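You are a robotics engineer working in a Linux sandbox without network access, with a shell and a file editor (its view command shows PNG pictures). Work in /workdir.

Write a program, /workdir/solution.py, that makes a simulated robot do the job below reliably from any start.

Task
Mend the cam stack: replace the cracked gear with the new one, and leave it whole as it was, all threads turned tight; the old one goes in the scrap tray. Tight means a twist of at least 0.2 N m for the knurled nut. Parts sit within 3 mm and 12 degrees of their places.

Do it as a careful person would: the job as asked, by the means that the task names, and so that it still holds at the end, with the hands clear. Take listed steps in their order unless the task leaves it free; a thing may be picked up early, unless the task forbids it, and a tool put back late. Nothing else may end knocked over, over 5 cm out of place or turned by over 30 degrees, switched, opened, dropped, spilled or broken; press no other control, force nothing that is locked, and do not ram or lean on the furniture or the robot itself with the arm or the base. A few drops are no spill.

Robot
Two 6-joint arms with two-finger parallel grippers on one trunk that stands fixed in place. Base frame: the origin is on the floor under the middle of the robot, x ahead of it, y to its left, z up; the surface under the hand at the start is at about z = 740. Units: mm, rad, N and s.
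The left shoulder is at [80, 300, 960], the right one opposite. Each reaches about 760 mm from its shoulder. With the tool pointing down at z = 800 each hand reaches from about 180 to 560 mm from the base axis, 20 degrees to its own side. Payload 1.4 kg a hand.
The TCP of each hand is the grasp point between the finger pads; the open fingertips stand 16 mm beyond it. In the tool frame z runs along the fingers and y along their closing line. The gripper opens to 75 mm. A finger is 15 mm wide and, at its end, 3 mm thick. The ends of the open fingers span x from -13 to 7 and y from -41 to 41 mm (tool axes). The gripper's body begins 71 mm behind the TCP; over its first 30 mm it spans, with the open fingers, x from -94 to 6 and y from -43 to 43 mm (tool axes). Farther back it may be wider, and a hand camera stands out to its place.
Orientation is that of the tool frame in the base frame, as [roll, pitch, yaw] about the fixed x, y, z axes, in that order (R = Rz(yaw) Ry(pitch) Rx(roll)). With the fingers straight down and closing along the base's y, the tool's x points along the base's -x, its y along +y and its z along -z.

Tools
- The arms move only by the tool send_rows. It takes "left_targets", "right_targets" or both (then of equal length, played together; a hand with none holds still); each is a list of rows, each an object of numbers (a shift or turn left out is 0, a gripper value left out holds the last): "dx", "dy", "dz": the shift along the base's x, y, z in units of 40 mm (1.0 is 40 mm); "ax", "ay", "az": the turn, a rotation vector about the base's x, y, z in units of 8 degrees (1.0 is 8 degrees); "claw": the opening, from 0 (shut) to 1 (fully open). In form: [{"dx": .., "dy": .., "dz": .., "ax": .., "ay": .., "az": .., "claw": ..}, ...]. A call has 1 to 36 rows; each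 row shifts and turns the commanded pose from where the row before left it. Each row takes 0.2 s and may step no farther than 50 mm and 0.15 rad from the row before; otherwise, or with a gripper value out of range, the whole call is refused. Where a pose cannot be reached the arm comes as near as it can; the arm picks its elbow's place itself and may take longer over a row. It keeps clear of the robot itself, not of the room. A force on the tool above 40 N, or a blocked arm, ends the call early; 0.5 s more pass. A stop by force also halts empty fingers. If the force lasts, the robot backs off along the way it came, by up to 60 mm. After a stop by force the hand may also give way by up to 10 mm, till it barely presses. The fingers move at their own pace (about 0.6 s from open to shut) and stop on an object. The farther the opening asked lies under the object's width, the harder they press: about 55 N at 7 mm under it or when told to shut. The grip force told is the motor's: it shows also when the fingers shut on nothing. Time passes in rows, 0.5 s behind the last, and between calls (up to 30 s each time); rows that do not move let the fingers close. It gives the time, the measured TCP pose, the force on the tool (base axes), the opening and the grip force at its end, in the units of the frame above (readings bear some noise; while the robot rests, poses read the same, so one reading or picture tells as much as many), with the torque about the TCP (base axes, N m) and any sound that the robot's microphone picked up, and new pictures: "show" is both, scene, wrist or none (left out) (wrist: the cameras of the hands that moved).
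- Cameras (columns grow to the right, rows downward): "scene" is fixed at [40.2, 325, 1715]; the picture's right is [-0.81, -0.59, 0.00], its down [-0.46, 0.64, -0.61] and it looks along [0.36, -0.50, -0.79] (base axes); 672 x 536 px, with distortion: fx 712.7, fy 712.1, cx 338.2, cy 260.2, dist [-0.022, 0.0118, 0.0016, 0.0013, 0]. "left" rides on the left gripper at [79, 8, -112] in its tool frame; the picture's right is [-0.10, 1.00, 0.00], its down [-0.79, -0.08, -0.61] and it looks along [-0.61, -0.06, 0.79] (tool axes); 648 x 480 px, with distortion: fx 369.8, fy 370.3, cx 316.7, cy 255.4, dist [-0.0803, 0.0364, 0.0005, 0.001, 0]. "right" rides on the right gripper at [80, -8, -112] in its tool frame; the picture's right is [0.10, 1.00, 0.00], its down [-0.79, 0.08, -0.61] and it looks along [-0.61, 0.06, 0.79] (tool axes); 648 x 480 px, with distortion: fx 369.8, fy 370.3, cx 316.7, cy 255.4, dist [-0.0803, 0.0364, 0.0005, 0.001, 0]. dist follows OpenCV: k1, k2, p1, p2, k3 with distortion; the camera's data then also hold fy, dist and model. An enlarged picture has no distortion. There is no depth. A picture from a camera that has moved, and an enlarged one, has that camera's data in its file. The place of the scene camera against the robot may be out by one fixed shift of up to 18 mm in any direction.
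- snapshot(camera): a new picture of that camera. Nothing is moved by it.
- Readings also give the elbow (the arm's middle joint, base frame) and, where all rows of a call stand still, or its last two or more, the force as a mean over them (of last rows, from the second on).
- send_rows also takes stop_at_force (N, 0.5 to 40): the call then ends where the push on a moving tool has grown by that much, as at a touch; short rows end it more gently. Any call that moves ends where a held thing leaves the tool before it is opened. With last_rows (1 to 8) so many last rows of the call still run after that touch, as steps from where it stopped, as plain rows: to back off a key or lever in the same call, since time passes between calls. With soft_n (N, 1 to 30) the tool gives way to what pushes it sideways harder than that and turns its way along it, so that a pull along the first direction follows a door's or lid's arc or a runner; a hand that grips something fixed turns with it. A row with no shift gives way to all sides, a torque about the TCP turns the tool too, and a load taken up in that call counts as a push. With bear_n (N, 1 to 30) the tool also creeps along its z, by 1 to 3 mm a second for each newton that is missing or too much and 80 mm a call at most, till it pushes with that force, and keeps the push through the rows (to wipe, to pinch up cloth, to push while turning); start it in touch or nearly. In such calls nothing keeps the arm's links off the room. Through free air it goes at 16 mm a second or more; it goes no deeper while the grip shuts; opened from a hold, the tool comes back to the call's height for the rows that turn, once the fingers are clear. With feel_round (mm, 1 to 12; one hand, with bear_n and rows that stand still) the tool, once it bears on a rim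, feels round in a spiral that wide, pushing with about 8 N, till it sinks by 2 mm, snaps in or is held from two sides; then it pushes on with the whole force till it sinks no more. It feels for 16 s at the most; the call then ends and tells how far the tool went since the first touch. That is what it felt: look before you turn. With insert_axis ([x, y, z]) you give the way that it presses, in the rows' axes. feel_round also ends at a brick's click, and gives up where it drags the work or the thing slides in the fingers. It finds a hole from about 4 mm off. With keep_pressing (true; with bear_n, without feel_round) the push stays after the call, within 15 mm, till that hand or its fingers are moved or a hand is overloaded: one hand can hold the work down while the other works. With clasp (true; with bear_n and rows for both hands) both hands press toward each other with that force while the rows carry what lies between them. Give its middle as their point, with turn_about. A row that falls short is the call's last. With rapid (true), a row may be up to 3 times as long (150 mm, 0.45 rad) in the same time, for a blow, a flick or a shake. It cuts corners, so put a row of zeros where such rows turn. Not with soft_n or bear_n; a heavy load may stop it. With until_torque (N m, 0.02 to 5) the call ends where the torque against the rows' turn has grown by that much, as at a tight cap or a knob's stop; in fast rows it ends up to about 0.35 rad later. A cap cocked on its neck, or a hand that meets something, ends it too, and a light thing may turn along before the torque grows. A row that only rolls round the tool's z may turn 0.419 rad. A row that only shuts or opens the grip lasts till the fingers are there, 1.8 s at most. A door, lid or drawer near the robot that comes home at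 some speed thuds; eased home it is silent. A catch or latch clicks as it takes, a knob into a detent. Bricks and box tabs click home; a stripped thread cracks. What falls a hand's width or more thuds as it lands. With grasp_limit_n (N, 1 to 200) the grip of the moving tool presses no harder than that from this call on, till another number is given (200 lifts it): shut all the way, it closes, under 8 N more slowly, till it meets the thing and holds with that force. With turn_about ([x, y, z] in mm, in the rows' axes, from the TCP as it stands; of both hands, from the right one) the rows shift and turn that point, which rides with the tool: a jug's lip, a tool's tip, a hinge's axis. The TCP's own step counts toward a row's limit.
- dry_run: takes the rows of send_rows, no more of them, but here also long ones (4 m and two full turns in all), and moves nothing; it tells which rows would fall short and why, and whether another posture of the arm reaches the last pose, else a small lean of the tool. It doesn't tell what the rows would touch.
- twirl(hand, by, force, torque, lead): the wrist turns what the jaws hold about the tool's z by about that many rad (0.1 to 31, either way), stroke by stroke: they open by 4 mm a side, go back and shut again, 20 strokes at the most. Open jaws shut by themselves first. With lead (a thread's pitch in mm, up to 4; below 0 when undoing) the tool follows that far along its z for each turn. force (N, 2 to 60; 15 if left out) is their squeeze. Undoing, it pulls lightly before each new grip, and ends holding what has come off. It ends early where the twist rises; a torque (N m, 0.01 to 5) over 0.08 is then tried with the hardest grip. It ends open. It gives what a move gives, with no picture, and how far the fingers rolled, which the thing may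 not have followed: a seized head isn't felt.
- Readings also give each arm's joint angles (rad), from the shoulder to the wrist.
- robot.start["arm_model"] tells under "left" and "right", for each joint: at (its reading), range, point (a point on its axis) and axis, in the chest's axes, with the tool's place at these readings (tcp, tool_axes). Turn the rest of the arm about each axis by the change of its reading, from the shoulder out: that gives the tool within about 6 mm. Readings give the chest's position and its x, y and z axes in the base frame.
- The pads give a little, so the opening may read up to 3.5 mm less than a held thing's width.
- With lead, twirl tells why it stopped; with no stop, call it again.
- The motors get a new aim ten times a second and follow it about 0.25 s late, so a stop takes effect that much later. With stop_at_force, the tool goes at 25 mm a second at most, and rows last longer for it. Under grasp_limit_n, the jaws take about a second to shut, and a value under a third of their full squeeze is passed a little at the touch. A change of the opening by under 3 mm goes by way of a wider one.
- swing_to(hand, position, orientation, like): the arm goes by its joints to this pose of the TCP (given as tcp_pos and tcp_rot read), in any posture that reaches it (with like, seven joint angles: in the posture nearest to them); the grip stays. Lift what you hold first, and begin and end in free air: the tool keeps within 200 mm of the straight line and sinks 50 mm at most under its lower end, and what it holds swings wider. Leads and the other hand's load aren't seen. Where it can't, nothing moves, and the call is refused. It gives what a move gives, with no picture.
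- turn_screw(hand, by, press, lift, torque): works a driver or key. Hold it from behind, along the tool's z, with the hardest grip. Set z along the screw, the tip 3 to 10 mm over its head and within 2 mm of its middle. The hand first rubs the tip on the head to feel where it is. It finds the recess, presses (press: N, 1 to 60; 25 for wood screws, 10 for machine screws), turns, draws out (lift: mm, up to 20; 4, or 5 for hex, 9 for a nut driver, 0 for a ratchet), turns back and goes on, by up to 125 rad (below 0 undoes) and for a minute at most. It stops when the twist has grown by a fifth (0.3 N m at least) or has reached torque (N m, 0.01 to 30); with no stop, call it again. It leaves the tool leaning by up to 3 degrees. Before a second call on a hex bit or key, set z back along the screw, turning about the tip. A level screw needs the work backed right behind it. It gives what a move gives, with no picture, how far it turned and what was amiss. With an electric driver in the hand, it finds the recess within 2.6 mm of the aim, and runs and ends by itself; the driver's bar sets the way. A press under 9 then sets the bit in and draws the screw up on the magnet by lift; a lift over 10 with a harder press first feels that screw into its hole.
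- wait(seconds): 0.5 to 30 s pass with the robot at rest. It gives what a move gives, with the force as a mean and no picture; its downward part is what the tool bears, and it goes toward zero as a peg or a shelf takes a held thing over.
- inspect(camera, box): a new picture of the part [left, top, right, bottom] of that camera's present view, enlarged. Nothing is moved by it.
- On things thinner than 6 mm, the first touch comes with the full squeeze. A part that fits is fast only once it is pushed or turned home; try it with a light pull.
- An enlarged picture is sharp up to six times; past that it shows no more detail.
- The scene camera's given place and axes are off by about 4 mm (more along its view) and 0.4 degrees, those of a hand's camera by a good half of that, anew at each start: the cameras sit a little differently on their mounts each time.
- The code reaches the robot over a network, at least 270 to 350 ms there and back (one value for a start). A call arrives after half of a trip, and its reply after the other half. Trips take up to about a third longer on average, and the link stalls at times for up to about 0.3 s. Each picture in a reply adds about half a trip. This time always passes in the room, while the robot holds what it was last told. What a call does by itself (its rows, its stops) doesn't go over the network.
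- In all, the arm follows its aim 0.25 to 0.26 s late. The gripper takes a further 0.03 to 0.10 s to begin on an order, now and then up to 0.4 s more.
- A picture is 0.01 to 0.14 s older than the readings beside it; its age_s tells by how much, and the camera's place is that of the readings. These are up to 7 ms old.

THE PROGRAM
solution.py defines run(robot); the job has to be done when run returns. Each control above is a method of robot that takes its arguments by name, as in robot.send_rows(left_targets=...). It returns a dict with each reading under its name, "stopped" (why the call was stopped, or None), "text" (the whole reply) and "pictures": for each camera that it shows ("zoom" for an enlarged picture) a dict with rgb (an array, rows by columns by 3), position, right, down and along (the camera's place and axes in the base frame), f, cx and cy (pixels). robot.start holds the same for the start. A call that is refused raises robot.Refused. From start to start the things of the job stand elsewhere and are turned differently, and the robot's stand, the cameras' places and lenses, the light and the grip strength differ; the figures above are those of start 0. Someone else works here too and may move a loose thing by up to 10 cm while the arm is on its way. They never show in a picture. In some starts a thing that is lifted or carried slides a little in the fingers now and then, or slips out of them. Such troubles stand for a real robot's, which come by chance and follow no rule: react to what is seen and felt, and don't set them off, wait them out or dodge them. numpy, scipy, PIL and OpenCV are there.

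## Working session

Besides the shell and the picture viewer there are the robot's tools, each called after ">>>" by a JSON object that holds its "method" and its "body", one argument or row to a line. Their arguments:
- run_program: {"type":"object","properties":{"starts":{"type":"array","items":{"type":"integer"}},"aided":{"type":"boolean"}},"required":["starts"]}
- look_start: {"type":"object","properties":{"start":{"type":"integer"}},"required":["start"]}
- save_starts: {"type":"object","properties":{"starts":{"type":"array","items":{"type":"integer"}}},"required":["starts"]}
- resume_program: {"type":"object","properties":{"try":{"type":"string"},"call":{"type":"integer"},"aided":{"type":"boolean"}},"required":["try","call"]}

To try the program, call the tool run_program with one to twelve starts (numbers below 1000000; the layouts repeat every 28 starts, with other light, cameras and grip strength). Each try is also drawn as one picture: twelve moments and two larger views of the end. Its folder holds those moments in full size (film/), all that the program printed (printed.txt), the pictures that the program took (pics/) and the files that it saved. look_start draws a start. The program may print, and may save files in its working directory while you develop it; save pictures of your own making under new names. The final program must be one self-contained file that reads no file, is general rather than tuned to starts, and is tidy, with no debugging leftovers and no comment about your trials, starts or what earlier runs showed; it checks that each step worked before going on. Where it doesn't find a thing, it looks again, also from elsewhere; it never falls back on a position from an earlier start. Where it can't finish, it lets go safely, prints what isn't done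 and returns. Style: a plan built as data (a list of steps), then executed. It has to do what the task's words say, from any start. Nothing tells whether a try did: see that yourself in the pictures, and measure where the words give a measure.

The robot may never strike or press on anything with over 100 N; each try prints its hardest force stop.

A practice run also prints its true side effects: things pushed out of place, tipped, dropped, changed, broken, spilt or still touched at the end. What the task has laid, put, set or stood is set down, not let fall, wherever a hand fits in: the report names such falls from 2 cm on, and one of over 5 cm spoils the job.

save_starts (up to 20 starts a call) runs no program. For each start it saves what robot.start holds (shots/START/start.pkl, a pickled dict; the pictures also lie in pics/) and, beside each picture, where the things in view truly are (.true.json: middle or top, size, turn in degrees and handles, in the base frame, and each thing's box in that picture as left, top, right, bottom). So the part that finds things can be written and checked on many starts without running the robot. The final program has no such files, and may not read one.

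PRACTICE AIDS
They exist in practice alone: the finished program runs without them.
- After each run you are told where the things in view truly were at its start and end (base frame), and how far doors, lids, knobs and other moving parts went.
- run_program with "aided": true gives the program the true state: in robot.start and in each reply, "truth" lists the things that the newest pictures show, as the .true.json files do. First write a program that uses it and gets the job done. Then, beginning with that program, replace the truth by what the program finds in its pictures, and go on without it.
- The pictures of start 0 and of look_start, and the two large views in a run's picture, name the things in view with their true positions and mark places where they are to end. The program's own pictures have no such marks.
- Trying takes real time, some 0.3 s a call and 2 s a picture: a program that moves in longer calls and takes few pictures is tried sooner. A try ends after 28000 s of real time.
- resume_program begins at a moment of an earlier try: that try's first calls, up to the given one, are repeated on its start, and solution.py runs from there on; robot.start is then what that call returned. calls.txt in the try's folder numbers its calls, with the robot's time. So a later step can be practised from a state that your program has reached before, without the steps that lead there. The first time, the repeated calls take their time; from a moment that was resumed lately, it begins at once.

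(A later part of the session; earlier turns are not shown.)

```bash
cd /workdir; sed -n 1,400p src/e_job.py
```

```text
# ---------------------------------------------------------------- the job

WORLD = np.eye(4)
HEADING = -35
HEADINGS = range(-100, 150, 5)
HOVER = TABLE + 50
SQUEEZE, HARDEST = 35, 200
TIGHT = 0.38    # N m as read at the wrist, which is well over the 0.2 asked for
RESTING = (30, 30, 0.3, 0.005, 0.005, 1)
THREADED = (0.4, 0.4, 0.3, 0.005, 0.005, 1)
CLIMBING = (0.25, 0.25, 3, 0.01, 0.01, 1)
HELD = (0.4, 0.4, 1, 0.015, 0.015, 1)
SPOTS = sorted(((x, y) for x in range(-204, 69, 68) for y in range(-178, 170, 68)),
               key=lambda p: np.hypot(p[0] + 70, p[1] + 130))
LOOKOUTS = [(x, y, heading) for x in (-200, -100, 10) for y, heading in ((-190, -15), (90, 15))]


@dataclass(eq=False)
class Part:
    """A thing of the job: what it may be, the height of its top on the stack, and where it was last seen."""
    shapes: list
    seat: float = None
    X: np.ndarray = None
    lost: bool = False

    @property
    def shape(self):
        return self.shapes[0]

    @property
    def on_shaft(self):
        return not self.lost and np.hypot(*self.X[:2, 3]) < 8

    @property
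    def depth(self):
        """How far down its wall the fingertips go."""
        return 9 if self.shape is NUT else min(0.56 * self.shape.height, 6.5)

    @property
    def opening(self):
        return 2 * self.shape.radius + 15


def shaft(above):
    """The bodies of what sticks out of a part whose top is at this height."""
    pieces = ((SHOULDER, tube(6.4, above, SHOULDER)), (KEY_TOP, box((-9.3, -5), (-2.3, 2.3), (above + 1, KEY_TOP))),
              (STUD_TOP - 1, tube(4.3, max(above, SHOULDER), STUD_TOP)))
    return [body for top, body in pieces if above < top]


def less_shaft(view, X):
    return view.without(WORLD, shaft(X[2, 3] if np.hypot(*X[:2, 3]) < 8 else BOSS))


def spare_stud(T):
    """T, or so much higher that the gripper's underside stays off the stud."""
    return raised(T, max(0, UNDERSIDE + 2 - apply(inv(T), (0, 0, STUD_TOP))[2]))


def about(A, B, mm, degrees):
    d = offset(A, B)
    return norm(d[:3]) < mm and norm(d[3:]) < rad(degrees)


class Job:
    def __init__(self, robot):
        self.arm = Arm(robot)
        stacked = lambda shapes, seat: Part(list(shapes), seat, flat(0, 0, seat))
        self.old, self.plate, self.nut = stacked([OLD_GEAR], 790), stacked([PLATE], 858), stacked([NUT], 872.5)
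        self.cams = [stacked(CAMS, seat) for seat in range(800, 851, 10)]
        self.new, self.tray = Part([NEW_GEAR], 790, WORLD, True), Part([TRAY], None, WORLD, True)
        self.parts = [self.old, self.new, *self.cams, self.plate, self.nut, self.tray]
        self.held = self.grip = None
        self.lean = 10

    # ------------------------------------------------------------ seeing

    def top(self):
        return max((p for p in self.parts if p.on_shaft and p is not self.held), key=lambda p: p.X[2, 3], default=None)

    def measure(self, view, shape, X, spread, reach=8, turned=None):
        """Where a thing is that should be at X to within spread, or None. What stands still also teaches the arm."""
        view = less_shaft(view, X)
        guess, score = spot_part(view, shape, X, reach, turned or shape.swing)
        if score < 0.27:
            return None
        if shape is TRAY:
            return guess
        fit = fit_part(view, shape, guess)
        if fit.share < 0.45 or fit.count < 55:
            return None
        X = X @ flat(0, 0, 0, yaw_of(inv(X) @ fit.X))
        if spread is not HELD:
            self.arm.learn(view, fit, X, spread)
        return blend(X, spread, fit, spread in (HELD, RESTING))

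    def less_stack(self, view):
        top = self.top()
        return view.without(WORLD, [tube(26, BASE_TOP + 10, top.X[2, 3] if top else BOSS), *shaft(BOSS)])

    def sight_base(self, view, reach=0):
        X = flat(0, 0, BASE_TOP)
        guess, score = spot_base(view, X, reach) if reach else (X, 1)
        fit = fit_base(view if reach else self.less_stack(view), guess)
        if score > 0.2 and fit.count > 25 and fit.share > 0.45:
            self.arm.learn(view, fit, X, np.r_[[0.2] * 3, [0.001] * 3], trusted=True)
            return True

    def sight(self):
        """Look, and correct the grip and the arm by what shows. Returns the view less the hand and its load."""
        view = self.arm.view()
        if self.held:
            shape, X = self.held.shape, self.arm.tool() @ self.grip
            seen = self.measure(view, shape, X, HELD)
            if seen is None:
                seen = self.measure(view, shape, X, HELD, 16, 180)
            if seen is not None:
                X, self.grip = seen, inv(self.arm.tool()) @ seen
            view = view.without(X, [shape.body])
        self.sight_base(view)
        return view

    def identify(self, view, part):
        """Tell which of the cams this is, so that it goes back where it was."""
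        scores = [spot_part(less_shaft(view, part.X), shape, part.X, 8, 15)[1] for shape in part.shapes]
        if max(scores) > 0.4:
            part.shapes = [part.shapes[np.argmax(scores)]]
            for other in self.cams:
                other.shapes = [shape for shape in other.shapes if other is part or shape is not part.shape]

    def seen(self, view, part, guesses, spread, reach=8, turned=None):
        """Whether the part shows at the best of these poses; if so, note where."""
        X = guesses[0]
        if len(guesses) > 1:
            X = max(guesses, key=lambda X: spot_part(less_shaft(view, X), part.shape, X, reach, 18)[1])
        X = self.measure(view, part.shape, X, spread, reach, turned)
        if X is not None:
            part.X, part.lost = X, False
        return X is not None

    def seen_again(self, view, part, turned=20):
        """Whether the part is still about where it was."""
        if len(part.shapes) > 1:
            self.identify(view, part)
        if len(part.shapes) > 1:
            return False
        if not part.on_shaft:
            return self.seen(self.less_stack(view), part, [part.X], RESTING, 14, turned)
        if part.shape is not NUT and abs(part.X[2, 3] - part.seat) < 2:
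            return self.seen(view, part, [flat(0, 0, part.seat)], THREADED)
        return self.seen(view, part, [flat(0, 0, part.X[2, 3], yaw_of(part.X))], CLIMBING)

    def seen_on_shaft(self, part):
        """Look for a part at every height where it can come to rest on the shaft."""
        self.travel(hand_at((0, 0, 900), HEADING, self.lean))
        view = self.sight()
        if len(part.shapes) > 1:
            self.identify(view, part)
        seat = min(part.seat - part.shape.height, THREAD_TOP)
        feet = [foot for foot in (seat, seat + 8, KEY_TOP, SHOULDER, THREAD_TOP, STUD_TOP) if foot >= seat]
        guesses = [flat(0, 0, foot + part.shape.height, yaw_of(part.X) * (foot >= KEY_TOP)) for foot in feet]
        return self.seen(view, part, guesses, CLIMBING, 6, 18)

    def find(self, part):
        """Search from here, then from places ever farther from where the part was last."""
        shape, ruled_out = part.shape, [box((-300, 400), (KIT_BORDER + 40, 700), [TABLE])]
        part.lost = True
        if part.X[2, 3] > BOSS and np.hypot(*part.X[:2, 3]) < 40 and self.seen_on_shaft(part):
            return
        lookouts = sorted(LOOKOUTS, key=lambda p: np.hypot(p[0] + 40 - part.X[0, 3], p[1] - part.X[1, 3]))
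        for lookout in (None, *lookouts):
            if lookout:
                self.travel(hand_at((*lookout[:2], 930), lookout[2], self.lean))
            view = self.less_stack(self.sight()).without(WORLD, ruled_out)
            middle = apply(view.T, (0, 0, 0.8 * (view.T[2, 3] - TABLE)))[:2]
            X, score = spot_part(view, shape, flat(*middle, TABLE + shape.height), 200, 180)
            if score > 0.35:
                if self.seen_close_up(part, X):
                    return
                ruled_out.append(apply(X, shape.body))
        raise Trouble(f"the {shape.name} is nowhere to be seen")

    def seen_close_up(self, part, X):
        T = self.choose((abs(h) + 3 * abs(lean - self.lean), self.facing(hand_axes(h, lean), part.shape, X))
                        for h in HEADINGS for lean in (self.lean, 2, 22, 33))
        if T is None:
            return False
        self.travel(T, None if self.held else OPEN)
        return self.seen(self.less_stack(self.sight()), part, [X], RESTING, 25, 180)

    def facing(self, R, shape, X):
        """The hand's pose, with these axes, from which a thing at X shows just past the fingertips."""
        return pose(X[:3, 3] - R @ apply(self.arm.mount, (130 + 1.3 * shape.radius) * np.array([0, -0.42, 1])), R)

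    # ------------------------------------------------------------ moving

    def room(self, points, skip=()):
        """How far these points keep from the known things, each taken as an upright block with round corners."""
        blocks = [(WORLD, (0, 0), 27, STUD_TOP), (flat(8, 0, 0), (45, 62), 0, BASE_TOP), (flat(36, 0, 0), (9, 55), 0, POST_TOP)]
        for part in self.parts:
            if not (part.lost or part.on_shaft or part is self.held or part in skip):
                size = (TRAY.rim.max(0)[:2], 0) if part is self.tray else ((0, 0), part.shape.radius)
                blocks.append((flat(*part.X[:2, 3], 0, yaw_of(part.X)), *size, part.X[2, 3]))
        gaps = []
        for X, half, radius, top in blocks:
            P = apply(inv(X), points)
            gaps.append(np.maximum(norm(np.maximum(abs(P[:, :2]) - half, 0), axis=1) - radius, P[:, 2] - top).min())
        return min(gaps)

    def outline(self, gap):
        """Points on the hand, its camera and its load, in the tool's frame."""
        body = box(np.linspace(-97, 12, 6), np.linspace(-50, 50, 5), [UNDERSIDE])
        camera = MOUNT[:3, 3] + box((-25, 0, 28), (-25, 0, 25), (-25, 25))
        load = apply(self.grip, self.held.shape.body) if self.held else np.zeros((0, 3))
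        return np.r_[np.reshape(fingers(gap), (-1, 3)), body, camera, load]

    def choose(self, options, gap=OPEN, skip=()):
        """The cheapest of these (cost, pose) that the hand can take, if possible with room to spare; or None."""
        poses, outline = [T for _, T in sorted(options, key=lambda option: option[0])], self.outline(gap)
        for least in (7, 1):
            for T in poses:
                if self.room(apply(T, outline), skip) > least and self.arm.reaches(T) and self.arm.reaches(raised(T, 35)):
                    return T

    def check(self, stopped):
        if self.held and self.arm.gap < 2 * self.held.shape.radius - 11:
            part, self.held = self.held, None
            part.X, part.lost = self.arm.tool() @ self.grip, True
            raise Trouble(f"the {part.shape.name} slipped from the fingers")
        if stopped:
            raise Trouble(stopped)

    def travel(self, goal, gap=None):
        """Up, across at the least height that clears all things, and down."""
        arm = self.arm
        start, outline = arm.tool(), self.outline(gap or arm.gap)
        for height in np.arange(HOVER, 960, 12):
            up, over = (raised(T, max(0, height - tip_height(T))) for T in (start, goal))
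            ends = [arm.links.within(arm.joints(T)) for T in (up, over)]
            count = int(max(norm(offset(up, over)[:3]) / 40, norm(offset(up, over)[3:]) / 0.13)) + 1
            if all(self.room(apply(arm.true(q, arm.x), outline)) > 7 for q in np.linspace(*ends, 4 * count + 1)):
                break
        rise = int((up[2, 3] - start[2, 3]) / 30) + 1
        way = [arm.reading(between(start, up, (k + 1) / rise)) for k in range(rise)]
        self.check(arm.send(way + [arm.links.forward(q) for q in np.linspace(*ends, count + 1)[1:]], gap))
        self.check(arm.glide(goal, 25))

    def settle(self, goal, within=1.0, tries=3, step=8):
        """Go to the goal by the readings. Returns how far the hand stays off it."""
        for _ in range(tries):
            if norm(self.arm.miss(goal) * (1, 1, 0.8)) < within:
                break
            self.check(self.arm.glide(goal, step))
        return self.arm.miss(goal)

    def release(self):
        part, self.held = self.held, None
        part.X = self.arm.tool() @ self.grip
        self.check(self.arm.send([], part.opening))

    # ------------------------------------------------------------ taking and placing

    def grasp_for(self, part):
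        """The hand's pose on a part, so that it will have the usual heading when the keyway faces the key."""
        yaw = yaw_of(part.X)
        X = flat(*part.X[:3, 3], yaw) if part.on_shaft else part.X

        def grasp(heading, lean):
            return X @ hand_at((0, 0, -part.depth), heading - yaw, lean)

        if part.on_shaft:
            steep = part is self.old or grasp(HEADING, self.lean)[2, 3] < spare_stud(grasp(HEADING, self.lean))[2, 3] - 2.5
            return spare_stud(grasp(0, 33) if steep else grasp(HEADING, self.lean))
        wanted = HEADING + (yaw if part is not self.nut else 0)
        options = ((abs(wrap(h - wanted)) + 4 * abs(more), grasp(h, self.lean + more))
                   for h in HEADINGS for more in (0, 4, -4, 9, -9))
        T = self.choose(options, part.opening, (part, self.tray) if self.in_tray(part) else (part,))
        if T is None:
            raise Trouble(f"the hand cannot get at the {part.shape.name}")
        return T

    def take(self, part):
        arm = self.arm
        if self.held is part:
            return
        looked = False
        for _ in range(5):
            if part.lost:
                self.find(part)
            T = self.grasp_for(part)
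            hover = raised(T, part.depth + 14 if part.on_shaft else HOVER - TABLE - 10)
            if looked and about(hover, arm.tool(), 9, 12):
                break
            self.travel(hover, part.opening)
            looked = self.seen_again(self.sight(), part)
            part.lost = not looked
        else:
            raise Trouble(f"the {part.shape.name} is not where it seemed to be")
        self.settle(T, 1.3, 5)
        self.check(arm.send([], 0, grasp_limit_n=SQUEEZE))
        if abs(arm.gap - 2 * part.shape.radius + 2) > 7:
            part.lost = True
            raise Trouble(f"the fingers missed the {part.shape.name}")
        self.seen_again(self.sight(), part, part.shape.swing)
        depth = -apply(inv(part.X) @ arm.tool(), TIP)[2]
        if not 2.5 < depth < part.shape.height - 1:
            raise Trouble(f"the fingers came to the wrong height on the {part.shape.name}")
        self.held, self.grip = part, inv(arm.tool()) @ part.X
        if part.on_shaft:
            self.draw_off()

    def draw_off(self):
        """Lift the held part off the shaft."""
        part, T = self.held, self.arm.tool()
        X = T @ self.grip
        goal = flat(-X[0, 3], -X[1, 3], STUD_TOP + 9 + part.shape.height - X[2, 3]) @ T
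        self.check(self.arm.glide(goal, 9))
        if self.arm.miss(goal)[2] > 4 and self.settle(goal)[2] > 4:
            self.release()
            part.lost = True
            raise Trouble(f"the {part.shape.name} sticks on the shaft")

    def held_at(self, x, y, top, heading):
        """The hand's pose, with that heading, that holds the part level with its top at this place."""
        return flat(x, y, top, heading - heading_of(inv(self.grip))) @ inv(self.grip)

    def preview(self, T, shape, X):
        """Go where the camera sees past the load to X, with the hand turned as in T, and look."""
        T = self.facing(T[:3, :3], shape, X)
        while self.room(apply(T, self.outline(self.arm.gap))) < 7:
            T = raised(T, 10)
        self.travel(T)
        return self.less_stack(self.sight())

    def set_down(self, x, y, floor, heading):
        part = self.held
        T = self.held_at(x, y, floor + part.shape.height, heading)
        self.travel(raised(T, 25))
        miss = self.settle(raised(T, -1), 1.5, 2)
        if miss[2] < -6:
            raise Trouble(f"the {part.shape.name} meets something")
        self.release()
        part.X = flat(*part.X[:2, 3], floor + part.shape.height, yaw_of(part.X))
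        self.check(self.arm.glide(raised(T, 40), 20))
        part.lost = not self.seen_again(self.sight(), part)

    def park(self):
        """Set the held part down on a free spot of the mat, turned for an easy grip later."""
        part = self.held
        wanted = heading_of(inv(self.grip)) if part is not self.nut else HEADING
        for x, y in SPOTS:
            later = hand_at((x, y, TABLE + 5), HEADING, self.lean)
            if self.room([(x, y, TABLE)]) < 41 or self.room(apply(later, self.outline(OPEN))) < 7 or not self.arm.reaches(later):
                continue
            top = TABLE + part.shape.height
            T = self.choose((abs(wrap(h - wanted)), self.held_at(x, y, top, h)) for h in HEADINGS)
            if T is not None and is_free(self.preview(T, NEW_GEAR, flat(x, y, TABLE)), flat(x, y, TABLE), 35):
                return self.set_down(x, y, TABLE, heading_of(T))
        raise Trouble("there is no free spot on the mat")

    def in_tray(self, part):
        inside = TRAY.rim.max(0)[:2] - 20
        return not (part.lost or self.tray.lost) and (abs(apply(inv(self.tray.X), part.X[:3, 3])[:2]) < inside).all()

    def threading_pose(self, foot, yaw=0):
        """The hand's pose that holds the part on the shaft's axis with its foot at this height."""
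        heading = heading_of(inv(self.grip)) if self.held is not self.nut else HEADING
        return self.held_at(0, 0, foot + self.held.shape.height, heading + yaw)

    def grip_suits(self):
        T = self.threading_pose(STUD_TOP + 7)
        return abs(heading_of(T) - HEADING) < 27 and self.arm.reaches(T) and -T[2, 2] > np.cos(rad(25))

    def align(self, foot, yaw=0):
        """Bring the held part over the shaft's axis, by sight."""
        for _ in range(4):
            self.sight_top(self.sight())
            goal = self.threading_pose(foot, yaw)
            if norm(self.arm.miss(goal) * (1, 1, 0.3)) < 0.7 and about(goal, self.arm.tool(), 5, 2):
                break
            self.check(self.arm.glide(goal, 5))
            self.settle(goal, 0.6)

    def sight_top(self, view):
        top = self.top()
        if top and len(top.shapes) == 1:
            self.seen_again(view, top)

    def lower_past(self, edge, foot):
        """Lower the held part's foot past an edge of the shaft. Returns the yaw at which it went."""
        part = self.held
        for yaw in (0, 0, 7, -7, 0, 14, -14) if edge == KEY_TOP else (0,) * 6:
            if self.settle(self.threading_pose(foot, yaw), 1.5, 2, 5)[2] > -3:
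                return yaw
            view = self.arm.view()
            self.sight_base(view.without(self.arm.tool() @ self.grip, [part.shape.body]))
            X = self.arm.tool() @ self.grip
            if abs(X[2, 3] - part.shape.height - edge) < 2.5:
```

```bash
cd /workdir; sed -n 400,900p src/e_job.py; cat mk.sh; cat dev/harness.py; cat dev/lib.py; cat ed.py
```

```text
            if abs(X[2, 3] - part.shape.height - edge) < 2.5:
                X = self.measure(view, part.shape, raised(X, edge + part.shape.height - X[2, 3]), (3, 3, 0.3, 0.02, 0.02, 1))
                self.grip = self.grip if X is None else inv(self.arm.tool()) @ X
            self.settle(self.threading_pose(edge + 4), 1)
            self.align(edge + 3)
        self.draw_off()
        self.park()
        raise Trouble(f"the {part.shape.name} does not go onto the shaft")

    # ------------------------------------------------------------ turning the nut

    def sweep(self):
        """The lean, and the first and last heading, of the widest stroke about the stud."""
        runs = []
        for lean in (8, 11, 5, 14):
            free = "".join("x" if all(self.arm.reaches(hand_at((0, 0, z), h, lean)) for z in (861, 879)) else " " for h in HEADINGS)
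            run = max(free.split(" "), key=len)
            first = HEADINGS[free.index(run)]
            runs.append((min(len(run), 34), -abs(lean - 8), lean, first, first + 5 * len(run) - 5))
        return max(runs)[2:]

    def close_on_nut(self, heading, lean, force):
        """Turn the open hand back to this heading, look at the nut and grip it."""
        arm, nut = self.arm, self.nut

        def grasp(heading, above=0):
            return hand_at((0, 0, nut.X[2, 3] - nut.depth + above), heading, lean)

        if norm(arm.miss(grasp(heading_of(arm.tool())))) < 14:
            headings = np.linspace(heading_of(arm.tool()), heading, 11)
            self.check(arm.send([arm.reading(grasp(h, 3)) for h in headings], nut.opening, rapid=True))
        else:
            self.travel(grasp(heading, nut.depth + 12), nut.opening)
        if not self.seen_again(self.sight(), nut):
            raise Trouble("the nut is not to be seen")
        self.settle(grasp(heading), 1.5, 2)
        self.check(arm.send([], 0, grasp_limit_n=force))
        if abs(arm.gap - 25) > 4:
            raise Trouble("the fingers missed the nut")

    def stroke(self, first, last, lean, push, **options):
        """Turn the gripped nut from one heading to the other, following its thread."""
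        arm = self.arm
        height = tip_height(arm.tool()) - push
        headings = np.linspace(first, last, int(abs(last - first) / (20 if options.get("rapid") else 8)) + 2)[1:]
        return arm.send([arm.reading(hand_at((0, 0, height + PITCH * (h - first) / 360), h, lean)) for h in headings], **options)

    # ------------------------------------------------------------ the steps

    def survey(self):
        """Find the stack, and learn the arm's errors from several sides of it."""
        arm = self.arm
        for place in (None, (-60, 0), (-60, -120), (-60, 120), (-160, 0)):
            if place:
                self.travel(hand_at((*place, 960), 0, 15))
            if self.sight_base(arm.view(), 200):
                break
        else:
            raise Trouble("the stack is nowhere to be seen")
        sightings = 0
        for x, y, z, heading, lean in ((-70, 0, 940, 0, 5), (-20, 20, 905, -45, 10), (-10, -20, 905, 70, 8), (0, 0, 900, 110, 10)):
            self.travel(hand_at((x, y, z), heading, lean))
            view = arm.view()
            sightings += bool(self.sight_base(view, 40)) + bool(self.sight_base(view))
            self.seen(view, self.nut, [flat(0, 0, self.nut.seat)], THREADED)
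        if sightings < 5:
            raise Trouble("the stack's base is not to be seen")
        self.lean = next((lean for lean in (10, 13, 16) if arm.reaches(hand_at((0, 0, 892), HEADING, lean - 1))), 19)

    def unscrew(self):
        arm, nut = self.arm, self.nut
        lean, first, last = self.sweep()
        for _ in range(40):
            seated = nut.X[2, 3] < nut.seat + 1
            self.close_on_nut(first, lean, 35 if seated else 15)
            grip = inv(arm.tool()) @ nut.X
            self.stroke(first, last, lean, -1, **({"until_torque": 1.5} if seated else {"rapid": True}))
            nut.X = raised(nut.X, PITCH * (heading_of(arm.tool()) - first) / 360)
            if nut.X[2, 3] > THREAD_TOP + NUT.height - 2.5:
                before = arm.tool()
                arm.glide(raised(before, 8), 5)
                if arm.tool()[2, 3] > before[2, 3] + 3.5 and arm.gap > 20:
                    self.held, self.grip = nut, grip
                    return self.draw_off()
                arm.glide(before, 8)
        raise Trouble("the nut does not come off")

    def set_aside(self, part):
        self.take(part)
        self.park()

    def scrap(self, part):
        tray = self.tray
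        if not self.held and self.in_tray(part):
            return
        self.take(part)
        for _ in range(4):
            if tray.lost:
                self.find(tray)
            X, floor = tray.X, TABLE + 4
            T = self.choose(((abs(h), self.held_at(*X[:2, 3], floor + part.shape.height, h)) for h in HEADINGS), skip=(tray,))
            if T is None:
                raise Trouble("the tray is out of reach")
            tray.lost = not self.seen_again(self.preview(T, TRAY, X), tray)
            if not tray.lost and about(X, tray.X, 10, 20):
                self.set_down(*tray.X[:2, 3], floor, heading_of(T))
                break
        if self.held or not self.in_tray(part):
            raise Trouble(f"the {part.shape.name} is not in the tray")

    def fit(self, part):
        """Thread a part onto the shaft and lower it to its seat; the nut, to the start of the thread."""
        seat = THREAD_TOP if part is self.nut else part.seat - part.shape.height
        for _ in range(4):
            self.take(part)
            if self.grip_suits():
                break
            self.park()
        else:
            raise Trouble(f"no grip on the {part.shape.name} suits the shaft")
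        self.travel(self.threading_pose(STUD_TOP + 9))
        self.align(STUD_TOP + 4)
        yaw = 0
        for edge in (STUD_TOP, SHOULDER, KEY_TOP):
            if edge > seat:
                yaw = self.lower_past(edge, max(edge - 6, seat))
        self.settle(spare_stud(self.threading_pose(seat - 1, yaw)), 1.5, 2)
        self.release()
        self.check(self.arm.glide(raised(self.arm.tool(), 14)))
        part.X = flat(0, 0, seat + part.shape.height)
        if not self.seen(self.sight(), part, [part.X], CLIMBING) or abs(part.X[2, 3] - part.shape.height - seat) > 2:
            part.lost = True
            raise Trouble(f"the {part.shape.name} is not on its seat")

    def tighten(self):
        """Spin the nut down with a light grip; near the plate, turn it by feel till it stands fast."""
        arm, nut = self.arm, self.nut
        lean, last, first = self.sweep()
        for _ in range(30):
            near = nut.X[2, 3] < nut.seat + 1.5
            self.close_on_nut(first, lean, HARDEST if near else 12)
            self.stroke(first, last + 10, lean, 2, **({"until_torque": 0.2} if near else {"rapid": True}))
            while near and arm.gap > 20 and heading_of(arm.tool()) > last:
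                if arm.twist > TIGHT and not arm.send([]) and arm.twist > TIGHT:
                    return self.check(arm.send([], nut.opening))
                heading = heading_of(arm.tool())
                self.stroke(heading, heading - 6, lean, 0)
            nut.X = raised(nut.X, PITCH * (heading_of(arm.tool()) - first) / 360)
        raise Trouble("the nut does not get tight")

    def straighten(self):
        """The nut can drag the top cams round against the key. If so, turn them back and tighten again."""
        arm, cam = self.arm, self.cams[-1]
        grasp = hand_at((0, 0, cam.seat - cam.depth), HEADING, self.lean)
        for _ in range(4):
            self.travel(raised(grasp, 22), cam.opening)
            view = self.sight().without(WORLD, [apply(flat(0, 0, p.seat), p.shape.body) for p in (self.plate, self.nut)])
            guess, _ = spot_part(view, cam.shape, flat(0, 0, cam.seat), 4, 24)
            fit = fit_part(view, cam.shape, flat(0, 0, cam.seat, yaw_of(guess)))
            if fit.count < 55:
                raise Trouble("the top cam is not to be seen")
            if abs(yaw_of(fit.X)) < 8.5:
                return
            self.settle(flat(0, 0, 0, yaw_of(fit.X)) @ grasp, 1.3, 5)
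            self.check(arm.send([], 0, grasp_limit_n=SQUEEZE))
            self.check(arm.send([arm.reading(flat(0, 0, 0, -share * yaw_of(fit.X)) @ arm.tool()) for share in (0.4, 0.8, 1.15)]))
            self.check(arm.send([], cam.opening))
            self.tighten()
        raise Trouble("the top cam stays askew")

    def withdraw(self):
        self.travel(hand_at((-150, -60, 930), 0, self.lean), OPEN)

    def recover(self):
        """After a trouble: empty fingers open, so that nothing is dragged along."""
        if not self.held:
            self.arm.send([], 68)


def plan(job):
    """The steps in their order: (what it does, the method, its arguments)."""
    return [("find the stack", job.survey),
            ("find the new gear", job.find, job.new),
            ("find the scrap tray", job.find, job.tray),
            ("unscrew the nut", job.unscrew),
            ("set the nut aside", job.set_aside, job.nut),
            ("set the pressure plate aside", job.set_aside, job.plate),
            *((f"set cam {k + 1} aside", job.set_aside, cam) for k, cam in reversed(list(enumerate(job.cams)))),
            ("scrap the cracked gear", job.scrap, job.old),
            ("fit the new gear", job.fit, job.new),
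            *((f"fit cam {k + 1}", job.fit, cam) for k, cam in enumerate(job.cams)),
            ("fit the pressure plate", job.fit, job.plate),
            ("put the nut on", job.fit, job.nut),
            ("tighten the nut", job.tighten),
            ("straighten the cams", job.straighten),
            ("clear the hand", job.withdraw)]


def attempt(job, name, step, *arguments):
    for _ in range(5):
        try:
            step(*arguments)
            return True
        except Trouble as trouble:
            print(f"{name}: {trouble}")
            job.recover()
    return False


def run(robot):
    job = Job(robot)
    steps = plan(job)
    for k, step in enumerate(steps):
        if not attempt(job, *step):
            if job.held:
                attempt(job, "let go", job.park)
            attempt(job, *steps[-1])
            print("Not done:", "; ".join(name for name, *_ in steps[k:]))
            return
    print("The cam stack is mended.")
#!/bin/bash
# mk.sh final | mk.sh STOP [run step]
cd /workdir
if [ "$1" = final ]; then cat src/*.py > solution.py; exit; fi
(cat src/*.py dev/harness.py; echo "STOP=${1:-99}"
if [ -n "$2" ]; then l=$(grep -a "^$3 " runs/$2/state.txt | tail -1); echo "STATE='$(echo $l | cut -d' ' -f3)'"; echo "resume at log index $(echo $l | cut -d' ' -f2)" >&2; else echo "STATE=None"; fi; [ -f dev/extra.py ] && cat dev/extra.py ) > solution.py
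python3 -m py_compile solution.py


# ================================================================ dev harness
import pickle, time, io, base64, sys, types, traceback, contextlib, zlib
np.set_printoptions(precision=2, suppress=True, linewidth=220)
LOG = []
DEV = dict(truth=None, c=None, pic=0, t0=time.time(), time=0)
SHAPES = {s.name: s for s in (*CAMS, OLD_GEAR, NEW_GEAR, PLATE, NUT, TRAY)}
def _e(X): return '%s %s' % (X[:3, 3].round(1), Rotation.from_matrix(X[:3, :3]).as_euler('xyz', degrees=True).round(1))
def _h(T): return 'tip %s h %.1f lean %.1f' % (apply(T, TIP).round(1), heading_of(T), np.degrees(np.arccos(-T[2, 2])))
class Rec:
    def __init__(s, robot):
        s.r = robot; s.start = robot.start; s.Refused = robot.Refused; s._log('start', {}, robot.start)
    def _log(s, name, kw, r):
        d = {k: v for k, v in r.items() if k != 'pictures' and not k.startswith('left_')}
        d['pictures'] = {c: {k: v for k, v in p.items() if k != 'rgb'} for c, p in r.get('pictures', {}).items()}
        for c, p in r.get('pictures', {}).items():
            if c == HAND or c == 'zoom': cv2.imwrite('i%04d.png' % len(LOG), p['rgb'][:, :, ::-1]); DEV['pic'] = len(LOG)
        if r.get('truth'): DEV['truth'] = r['truth']
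        DEV['time'] = r.get('time', DEV['time'])
        if DEV['c'] is None and r.get('truth'):
            DEV['c'] = np.array([t for t in r['truth'] if t['name'] == 'cracked gear'][0]['centre']) * [1, 1, 0]
        LOG.append(dict(name=name, kw=kw, r=d, wall=time.time()))
        if 'out of reach' in r.get('text', ''): print('!!!!! OUT OF REACH', r['text'][:300])
    def __getattr__(s, name):
        def f(**kw):
            r = getattr(s.r, name)(**kw); s._log(name, kw, r); return r
        return f
def _wrap(owner, name, after):
    f = getattr(owner, name) if isinstance(owner, type) else owner[name]
    def g(*a, **k):
        r = f(*a, **k); after(r, *a, **k); return r
    setattr(owner, name, g) if isinstance(owner, type) else owner.__setitem__(name, g)
def _send(r, arm, way, gap=None, **o):
    x = LOG[-1]['r']
    print('  %d t%.0f send n%d %s %s -> %s lead %s gap %.1f F %s Mz %.2f %s' % (len(LOG) - 1, DEV['time'], len(LOG[-1]['kw'].get(HAND + '_targets', [])), '' if gap is None else 'claw %.0f' % gap, o or '', _h(arm.tool()),
          (arm.aim[:3, 3] - arm.read[:3, 3]).round(1), arm.gap, np.round(x[HAND + '_ft_force']), arm.twist, r or ''))
_wrap(Arm, 'send', _send)
def _view(r, arm, picture=None):
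    LOG[-1]['cam'] = r.T; LOG[-1]['tool'] = arm.tool(); LOG[-1]['gap'] = arm.gap; LOG[-1]['balance'] = arm.balance; print('  %d look' % (len(LOG) - 1))
_wrap(Arm, 'view', _view)
_learn = Arm.learn
def learn(arm, view, fit, X, spread, trusted=False):
    a = arm.tool(); y = offset(X, fit.X); _learn(arm, view, fit, X, spread, trusted); b = arm.tool()
    print('       learn%s y %s %s n %d share %.2f tip moved %s %s' % (' base' if trusted else '', y[:3].round(1), np.degrees(y[3:5]).round(1), fit.count, fit.share, (apply(b, TIP) - apply(a, TIP)).round(1), 'REJECTED' if np.allclose(a, b, atol=1e-9) else ''))
Arm.learn = learn
def _spot(r, view, shape, X, reach, turned): DEV['spot'] = r[1]; reach >= 40 and print('     wide', shape.name, _e(r[0]), '%.2f' % r[1])
_wrap(globals(), 'spot_part', _spot)
def _fit(r, *a): DEV['fit'] = r
_wrap(globals(), 'fit_part', _fit)
def _base(r, *a): (r.count > 10 and (r.count <= 25 or r.share <= .45)) and print('       weak base', r.count, '%.2f' % r.share)
_wrap(globals(), 'fit_base', _base)
_wrap(globals(), 'spot_base', lambda r, *a: print('     spot base', r[0][:2, 3], '%.2f' % r[1]))
_wrap(globals(), 'is_free', lambda r, v, X, R: print('     free', X[:2, 3], r))
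def _truth(shape, X):
    if not DEV['truth'] or DEV['c'] is None: return ''
    name = 'pattern cam' if shape in CAMS else 'scrap' if shape is TRAY else shape.name
    ts = [t for t in DEV['truth'] if t['name'] == name]
    if not ts: return ''
    if shape is TRAY: return 'TRUE off %s yaw %.0f' % ((X[:2, 3] - ts[0]['top'][:2] + DEV['c'][:2]).round(1), wrap(2 * (yaw_of(X) - ts[0]['yaw'])) / 2)
    m = apply(X, (0, 0, -shape.height / 2)) + DEV['c']; t = min(ts, key=lambda t: norm(m - t['centre']))
    return 'TRUE off %s yaw %.0f tilt %s' % ((m - t['centre']).round(1), wrap(yaw_of(X) - t['yaw'] - 90), t['tilt'])
def _measure(r, job, view, shape, X, spread, *a):
    f = DEV.pop('fit', None); LOG[-1].setdefault('measures', []).append((shape.name, X, spread, a, r))
    kind = {HELD: 'held', RESTING: 'rest', THREADED: 'thr', CLIMBING: 'climb'}.get(tuple(spread), 'other')
    print('     %s %s spot %.2f %s %s' % (shape.name, kind, DEV['spot'], '' if f is None else 'n %d share %.2f' % (f.count, f.share), 'NONE at ' + _e(X) if r is None else _e(r) + ' d ' + str((r[:3, 3] - X[:3, 3]).round(1)) + ' ' + _truth(shape, r)))
_wrap(Job, 'measure', _measure)
class _P(pickle.Pickler):
    def persistent_id(s, o):
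        if isinstance(o, Shape): return o.name
        if isinstance(o, Rec): return 'robot'
        if isinstance(o, type) and o.__name__ in ('Job', 'Arm', 'Part', 'Links'): return o.__name__
    def reducer_override(s, o):
        if isinstance(o, (Job, Arm, Part, Links)): return object.__new__, (type(o),), o.__dict__
        return NotImplemented
def _dump(job, k):
    b = io.BytesIO(); _P(b, 2).dump((job, k, DEV['c']))
    print(k, len(LOG) - 1, base64.b64encode(zlib.compress(b.getvalue())).decode(), file=open('state.txt', 'a'))
def _load(robot):
    class U(pickle.Unpickler):
        def persistent_load(s, n): return robot if n == 'robot' else SHAPES.get(n) or globals()[n]
    return U(io.BytesIO(zlib.decompress(base64.b64decode(STATE)))).load()
_attempt, _run, _plan, _Job = attempt, run, plan, Job
def _tr():
    t = DEV['truth'] or []
    xs = sorted([x for x in t if x['name'] in ('knurled nut', 'pressure plate', 'pattern cam', 'new gear', 'cracked gear') and norm(np.array(x['centre'][:2]) - DEV['c'][:2]) < 10], key=lambda x: -x['centre'][2])
    return ' '.join('%d' % x['yaw'] for x in xs) + ' xyz ' + ' '.join('%d,%d,%d' % tuple(np.array(x['centre']) - DEV['c']) for x in xs[:4])
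_wrap(Job, 'stroke', lambda r, *a, **k: print('     S', _tr()))
_wrap(Job, 'straighten', lambda r, *a, **k: print('STRAIGHT', _tr()))
_wrap(Job, 'tighten', lambda r, *a, **k: print('TIGHT', _tr()))
def attempt(job, name, step, *a):
    names = [s[0] for s in _plan(job)]; k = names.index(name) if name in names else -1
    print('=== %d %s  call %d t %.0f wall %.0f' % (k, name, len(LOG) - 1, DEV['time'], time.time() - DEV['t0'])); _dump(job, k); pickle.dump(LOG, open('log.pkl', 'wb'))
    if k == STOP: raise SystemExit
    return _attempt(job, name, step, *a)
def run(robot):
    global Job, plan
    with open('out.txt', 'w', buffering=1) as fh, contextlib.redirect_stdout(fh):
        try:
            robot = Rec(robot)
            if STATE:
                job, k, DEV['c'] = _load(robot)
                for step in _plan(job)[k:]:
                    if not attempt(job, *step): print('FAILED'); break
            else: _run(robot)
        except SystemExit: pass
        except Exception: traceback.print_exc(file=fh)
        print('END t %.0f wall %.0f' % (DEV['time'], time.time() - DEV['t0'])); pickle.dump(LOG, open('log.pkl', 'wb'))
    for l in open('out.txt'):
        if not l.startswith((' ', '===')): print(l.rstrip())
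import glob,os
_d=os.path.dirname(os.path.abspath(__file__))
for _f in sorted(glob.glob(_d+'/../src/*.py')): exec(compile(open(_f).read(),_f,'exec'),globals())
np.set_printoptions(precision=2,suppress=True,linewidth=200)
def draw(view,X,edges,img=None,col=(255,0,255),k=2):
    if img is None: img=cv2.resize(np.nan_to_num(view.rgb).clip(0,255).astype(np.uint8),None,fx=k,fy=k,interpolation=cv2.INTER_CUBIC)
    P,D=edges(view.eye(X))
    for u in (view.pixels(X,P)+.5)*k-.5:
        if 0<=u[0]<img.shape[1]-1 and 0<=u[1]<img.shape[0]-1: img[int(round(u[1])),int(round(u[0]))]=col
    return img
def save(name,ims,nc):
    h=max(i.shape[0] for i in ims); w=max(i.shape[1] for i in ims); M=np.zeros((h*((len(ims)+nc-1)//nc),w*nc,3),np.uint8)
    for k,i in enumerate(ims): M[h*(k//nc):h*(k//nc)+i.shape[0],w*(k%nc):w*(k%nc)+i.shape[1]]=i
    cv2.imwrite(name,M[:,:,::-1])
import pickle
def logof(run): return pickle.load(open(_d+'/../runs/%s/log.pkl'%run,'rb'))
def viewof(run,k,L=None,bare=False):
    L=L or logof(run); e=L[k]; p=dict(e['r']['pictures'][HAND]); p['rgb']=cv2.imread(_d+'/../runs/%s/i%04d.png'%(run,k))[:,:,::-1]
    v=View(p,e['balance']); v.T=e['cam'].copy()
    if bare: return v
    pieces=[np.r_[a,b] for cuts in fingers(e['gap']) for a,b in zip(cuts,cuts[1:])]
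    return v.without(e['tool'],[*pieces,box((-100,12),(-70,70),(UNDERSIDE+1,-90))])
def crop(view,X,edges,half=80,k=4,col=(255,0,255),more=()):
    im=draw(view,X,edges,None,col,k)
    for X2,e2,c2 in more: im=draw(view,X2,e2,im,c2,k)
    u=view.pixels(X,np.zeros((1,3)))[0].round().astype(int); im=np.pad(im,((half*k,)*2,(half*k,)*2,(0,0)))
    return im[u[1]*k:(u[1]+2*half)*k,u[0]*k:(u[0]+2*half)*k]
B,C,D,J,A='src/b_parts.py','src/c_vision.py','src/d_arm.py','src/e_job.py','src/a_geo.py'
def sub(f,a,b,n=1):
    s=open(f).read(); assert s.count(a)>=1,(f,a); assert n==0 or s.count(a)==1,('many',a); open(f,'w').write(s.replace(a,b))
def block(f,a,b,new):
    s=open(f).read(); i=s.index(a); j=s.index(b,i); open(f,'w').write(s[:i]+new+s[j:])
```

```bash
cd /workdir; ls runs | tail -14; cat runs/018_start30/out.txt | cut -c1-220 | head -120; ls runs/018_start30 runs/018_start30/film
```

```text
017_start18
017_start2
018_start29
018_start30
018_start32
018_start33
018_start35
018_start36
018_start39
018_start43
018_start46
018_start48
018_start50
018_start55
=== 0 find the stack  call 0 t 0 wall 0
  1 look
     spot base [ 6. 20.] 0.51
       learn base y [ 9.8 21.4 -1.3] [-0.   0.5] n 109 share 0.86 tip moved [-11.6 -22.2   0.1] 
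  2 t3 send n7   -> tip [-69.3  -4.7 941.7] h -0.4 lean 4.7 lead [ 1.   2.1 -1.7] gap 74.9 F [-1. -1. -0.] Mz 0.03 
  3 t4 send n2   -> tip [-69.4  -0.5 939.2] h -0.4 lean 4.9 lead [-0.7  2.  -2.1] gap 74.9 F [3. 2. 2.] Mz -0.02 
  4 look
     spot base [-2.  0.] 0.44
       learn base y [ 2.  -0.9  0.1] [ 0.4 -0.3] n 133 share 0.80 tip moved [-1.   0.9  0.1] 
       learn base y [ 0.  -0.1 -0.1] [0.3 0. ] n 128 share 0.89 tip moved [0.  0.3 0.1] 
       learn y [ 3.2 -0.3 -3.7] [-0.1  1.5] n 284 share 0.73 tip moved [-0.2  0.7  0.2] 
     knurled nut thr spot 0.78 n 284 share 0.73 [ -0.1  -0.1 872.4] [-0.   0.1 -0.4] d [-0.1 -0.1 -0.1] TRUE off [-0.1 -0.1 -0.1] yaw -0 tilt 0
  5 t7 send n9   -> tip [-23.2  23.  907.6] h -44.2 lean 10.0 lead [ 1.8 -0.7 -2.6] gap 74.9 F [-2. -0. -1.] Mz 0.01 
  6 t8 send n2   -> tip [-19.5  20.  905.7] h -45.0 lean 10.0 lead [ 1.2 -0.7 -3.3] gap 74.9 F [-0. -0. -1.] Mz -0.02 
  7 look
     spot base [-2.  0.] 0.34
       learn base y [-0.2  0.2  0.4] [-0.2 -0.1] n 122 share 0.76 tip moved [ 0.2 -0.2 -0.3] 
       learn base y [-0.  0.  0.] [-0.2 -0. ] n 117 share 0.88 tip moved [ 0.  -0.  -0.1] 
       learn y [ 2.4 -0.8 -3.7] [1.2 2.1] n 284 share 0.76 tip moved [-0.4 -0.6  0.9] 
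     knurled nut thr spot 0.55 n 284 share 0.76 [ -0.    0.4 872.3] [0.2 0.2 0.3] d [-0.   0.4 -0.2] TRUE off [-0.1  0.5 -0.2] yaw 0 tilt 0
  8 t13 send n18   -> tip [-11.  -19.5 903.5] h 69.7 lean 7.6 lead [ 0.8 -0.4  1.4] gap 74.9 F [ 1.  0. -1.] Mz -0.01 
  9 t15 send n2   -> tip [ -9.6 -20.5 904.2] h 70.0 lean 7.8 lead [0.5 0.1 2.3] gap 74.9 F [-0. -0. -0.] Mz 0.01 
  10 look
     spot base [-2.  2.] 0.38
       learn base y [-0.3  1.2  1.1] [0.3 0.5] n 117 share 0.74 tip moved [ 0.3 -0.7 -0.5] 
       learn base y [ 0.  -0.1  0.5] [0.1 0.7] n 109 share 0.84 tip moved [-0.1  0.1 -0. ] 
       learn y [ 1.   0.5 -2.2] [-1.4  0.2] n 291 share 0.78 tip moved [-0.4  0.3  0.8] 
     knurled nut thr spot 0.51 n 291 share 0.78 [  0.2  -0.4 872.3] [-0.2  0.   0.2] d [ 0.2 -0.4 -0.2] TRUE off [ 0.2 -0.4 -0.2] yaw 0 tilt 0
  11 t18 send n8   -> tip [  2.4  -3.1 901.1] h 109.4 lean 10.0 lead [-1.1  1.  -1. ] gap 74.9 F [2. 1. 1.] Mz 0.01 
  12 t19 send n2   -> tip [  0.1  -0.3 900.2] h 110.0 lean 9.9 lead [-1.2  1.3 -1.2] gap 74.9 F [ 0. -0.  0.] Mz -0.02 
  13 look
     spot base [2. 2.] 0.23
       learn base y [-0.3 -0.2  0.6] [-0.3 -0.4] n 73 share 0.67 tip moved [ 0.2  0.1 -0.2] 
       learn base y [-0.1 -0.1  0.4] [-0.3 -1. ] n 64 share 0.83 tip moved [ 0.   0.  -0.1] 
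       learn y [ 0.1  1.  -3.1] [-0.6 -0.3] n 344 share 0.86 tip moved [-0.4  0.2  0.7] 
     knurled nut thr spot 0.81 n 344 share 0.86 [  0.4  -0.2 872.3] [-0.1 -0.1  0.2] d [ 0.4 -0.2 -0.2] TRUE off [ 0.4 -0.3 -0.2] yaw 0 tilt 0
=== 1 find the new gear  call 13 t 19 wall 29
  14 look
       learn base y [-0.1 -0.1  1. ] [-0.6 -1.4] n 65 share 0.84 tip moved [-0.   0.1 -0.1] 
     wide new gear [ 86.9 242.  756. ] [   0.    0. -108.] 0.32
  15 t25 send n16   -> tip [-38.9  48.2 864. ] h 15.7 lean 4.8 lead [ -7.9  -0.2 -12.4] gap 74.9 F [1. 1. 1.] Mz 0.08 
  16 t27 send n4   -> tip [-54.4  48.  830.9] h 15.1 lean 7.3 lead [-2.3 -0.3 -6.6] gap 74.9 F [2. 2. 1.] Mz 0.05 
  17 look
       learn base y [-3.1 -0.1  1.6] [-0.  -0.2] n 133 share 0.92 tip moved [ 2.5 -0.  -1.4] 
     wide new gear [105.9 -83.5 756. ] [ 0.  0. 96.] 0.52
  18 t32 send n13 claw 75  -> tip [-33.2  57.4 867.4] h 6.9 lean 21.4 lead [0. 0. 0.] gap 74.9 F [-6. -1.  0.] Mz 0.06 stopped in row 13 (right hand): the arm was blocked (hand on something outside); the commanded pose i
find the new gear: stopped in row 13 (right hand): the arm was blocked (hand on something outside); the commanded pose is now the measured one
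  19 t33 send n2 claw 68  -> tip [-31.6  52.7 864.3] h 7.1 lean 18.7 lead [0.  2.5 3.2] gap 67.7 F [2. 1. 0.] Mz -0.01 
  20 look
       learn base y [ 1.6 -2.7  0. ] [-0.6 -0.3] n 131 share 0.93 tip moved [-1.   2.1  0.4] 
     wide new gear [105.3 -83.2 756. ] [   0.    0. -120.] 0.64
  21 t38 send n11 claw 75  -> tip [-31.8  58.8 866.2] h 7.7 lean 20.6 lead [0. 0. 0.] gap 74.4 F [-7.  0. -0.] Mz 0.06 stopped in row 11 (right hand): the arm was blocked (hand on something outside); the commanded pose i
find the new gear: stopped in row 11 (right hand): the arm was blocked (hand on something outside); the commanded pose is now the measured one
  22 t39 send n2 claw 68  -> tip [-30.2  54.1 863.2] h 8.2 lean 17.8 lead [-0.1  2.7  3.1] gap 67.7 F [-2.  0. -0.] Mz 0.01 
  23 look
       learn base y [ 0.1 -0.5 -0.3] [-0.6 -0.1] n 128 share 0.91 tip moved [-0.1  0.4  0.3] 
     wide new gear [105.3 -82.6 756. ] [  0.   0. 108.] 0.88
  24 t44 send n11 claw 75  -> tip [-29.3  58.7 865. ] h 8.0 lean 19.2 lead [0. 0. 0.] gap 74.5 F [-7. -1.  0.] Mz -0.02 stopped in row 11 (right hand): the arm was blocked (hand on something outside); the commanded pose 
find the new gear: stopped in row 11 (right hand): the arm was blocked (hand on something outside); the commanded pose is now the measured one
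  25 t46 send n2 claw 68  -> tip [-27.   53.7 862.8] h 8.8 lean 16.2 lead [-0.9  3.1  2.3] gap 67.6 F [8. 6. 1.] Mz 0.01 
  26 look
       learn base y [ 0.2 -0.2  0.1] [-0.3 -0.4] n 126 share 0.90 tip moved [-0.1  0.2 -0. ] 
     wide new gear [105.2 -83.8 756. ] [  0.   0. 132.] 0.87
  27 t50 send n11 claw 75  -> tip [-27.3  58.3 864. ] h 8.7 lean 18.1 lead [0. 0. 0.] gap 74.9 F [-7. -2.  0.] Mz 0.02 stopped in row 11 (right hand): the arm was blocked (hand on something outside); the commanded pose i
find the new gear: stopped in row 11 (right hand): the arm was blocked (hand on something outside); the commanded pose is now the measured one
  28 t52 send n2 claw 68  -> tip [-25.6  53.8 861.9] h 8.9 lean 15.2 lead [-0.2  2.5  2.2] gap 67.6 F [-2.  1.  0.] Mz -0.07 
  29 look
       learn base y [ 0.4 -0.4  0.2] [-0.  -0.3] n 127 share 0.91 tip moved [-0.3  0.3 -0.1] 
     wide new gear [105.9 -83.4 756. ] [ 0.  0. 96.] 0.87
  30 t56 send n11 claw 75  -> tip [-25.9  58.7 863.2] h 8.4 lean 17.2 lead [0. 0. 0.] gap 74.4 F [-8. -2. -1.] Mz 0.06 stopped in row 11 (right hand): the arm was blocked (hand on something outside); the commanded pose i
find the new gear: stopped in row 11 (right hand): the arm was blocked (hand on something outside); the commanded pose is now the measured one
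  31 t58 send n2 claw 68  -> tip [-24.4  54.1 861.2] h 9.3 lean 14.7 lead [-0.1  2.7  2.1] gap 68.5 F [-2.  1.  0.] Mz -0.03 
=== 24 clear the hand  call 31 t 58 wall 186
  32 t61 send n11 claw 75  -> tip [-143.9  -74.9  951.5] h 1.6 lean 12.4 lead [-5.5 12.8  6.8] gap 75.0 F [ 1.  0. -1.] Mz 0.03 
  33 t62 send n2   -> tip [-143.6  -70.6  931.1] h 0.3 lean 12.4 lead [-5.  12.9  6.4] gap 75.0 F [1. 1. 0.] Mz -0.02 
Not done: find the new gear; find the scrap tray; unscrew the nut; set the nut aside; set the pressure plate aside; set cam 6 aside; set cam 5 aside; set cam 4 aside; set cam 3 aside; set cam 2 aside; set cam 1 aside; sc
END t 62 wall 196
runs/018_start30:
calls.txt
film
film.png
i0000.png
i0001.png
i0004.png
i0007.png
i0010.png
i0013.png
i0014.png
i0017.png
i0020.png
i0023.png
i0026.png
i0029.png
log.pkl
out.txt
pics
printed.txt
solution.py
state.txt

runs/018_start30/film:
00_0s.png
01_7s.png
02_13s.png
03_19s.png
04_25s.png
05_32s.png
06_38s.png
07_44s.png
08_50s.png
09_56s.png
10_62s.png
11_62s.png
```

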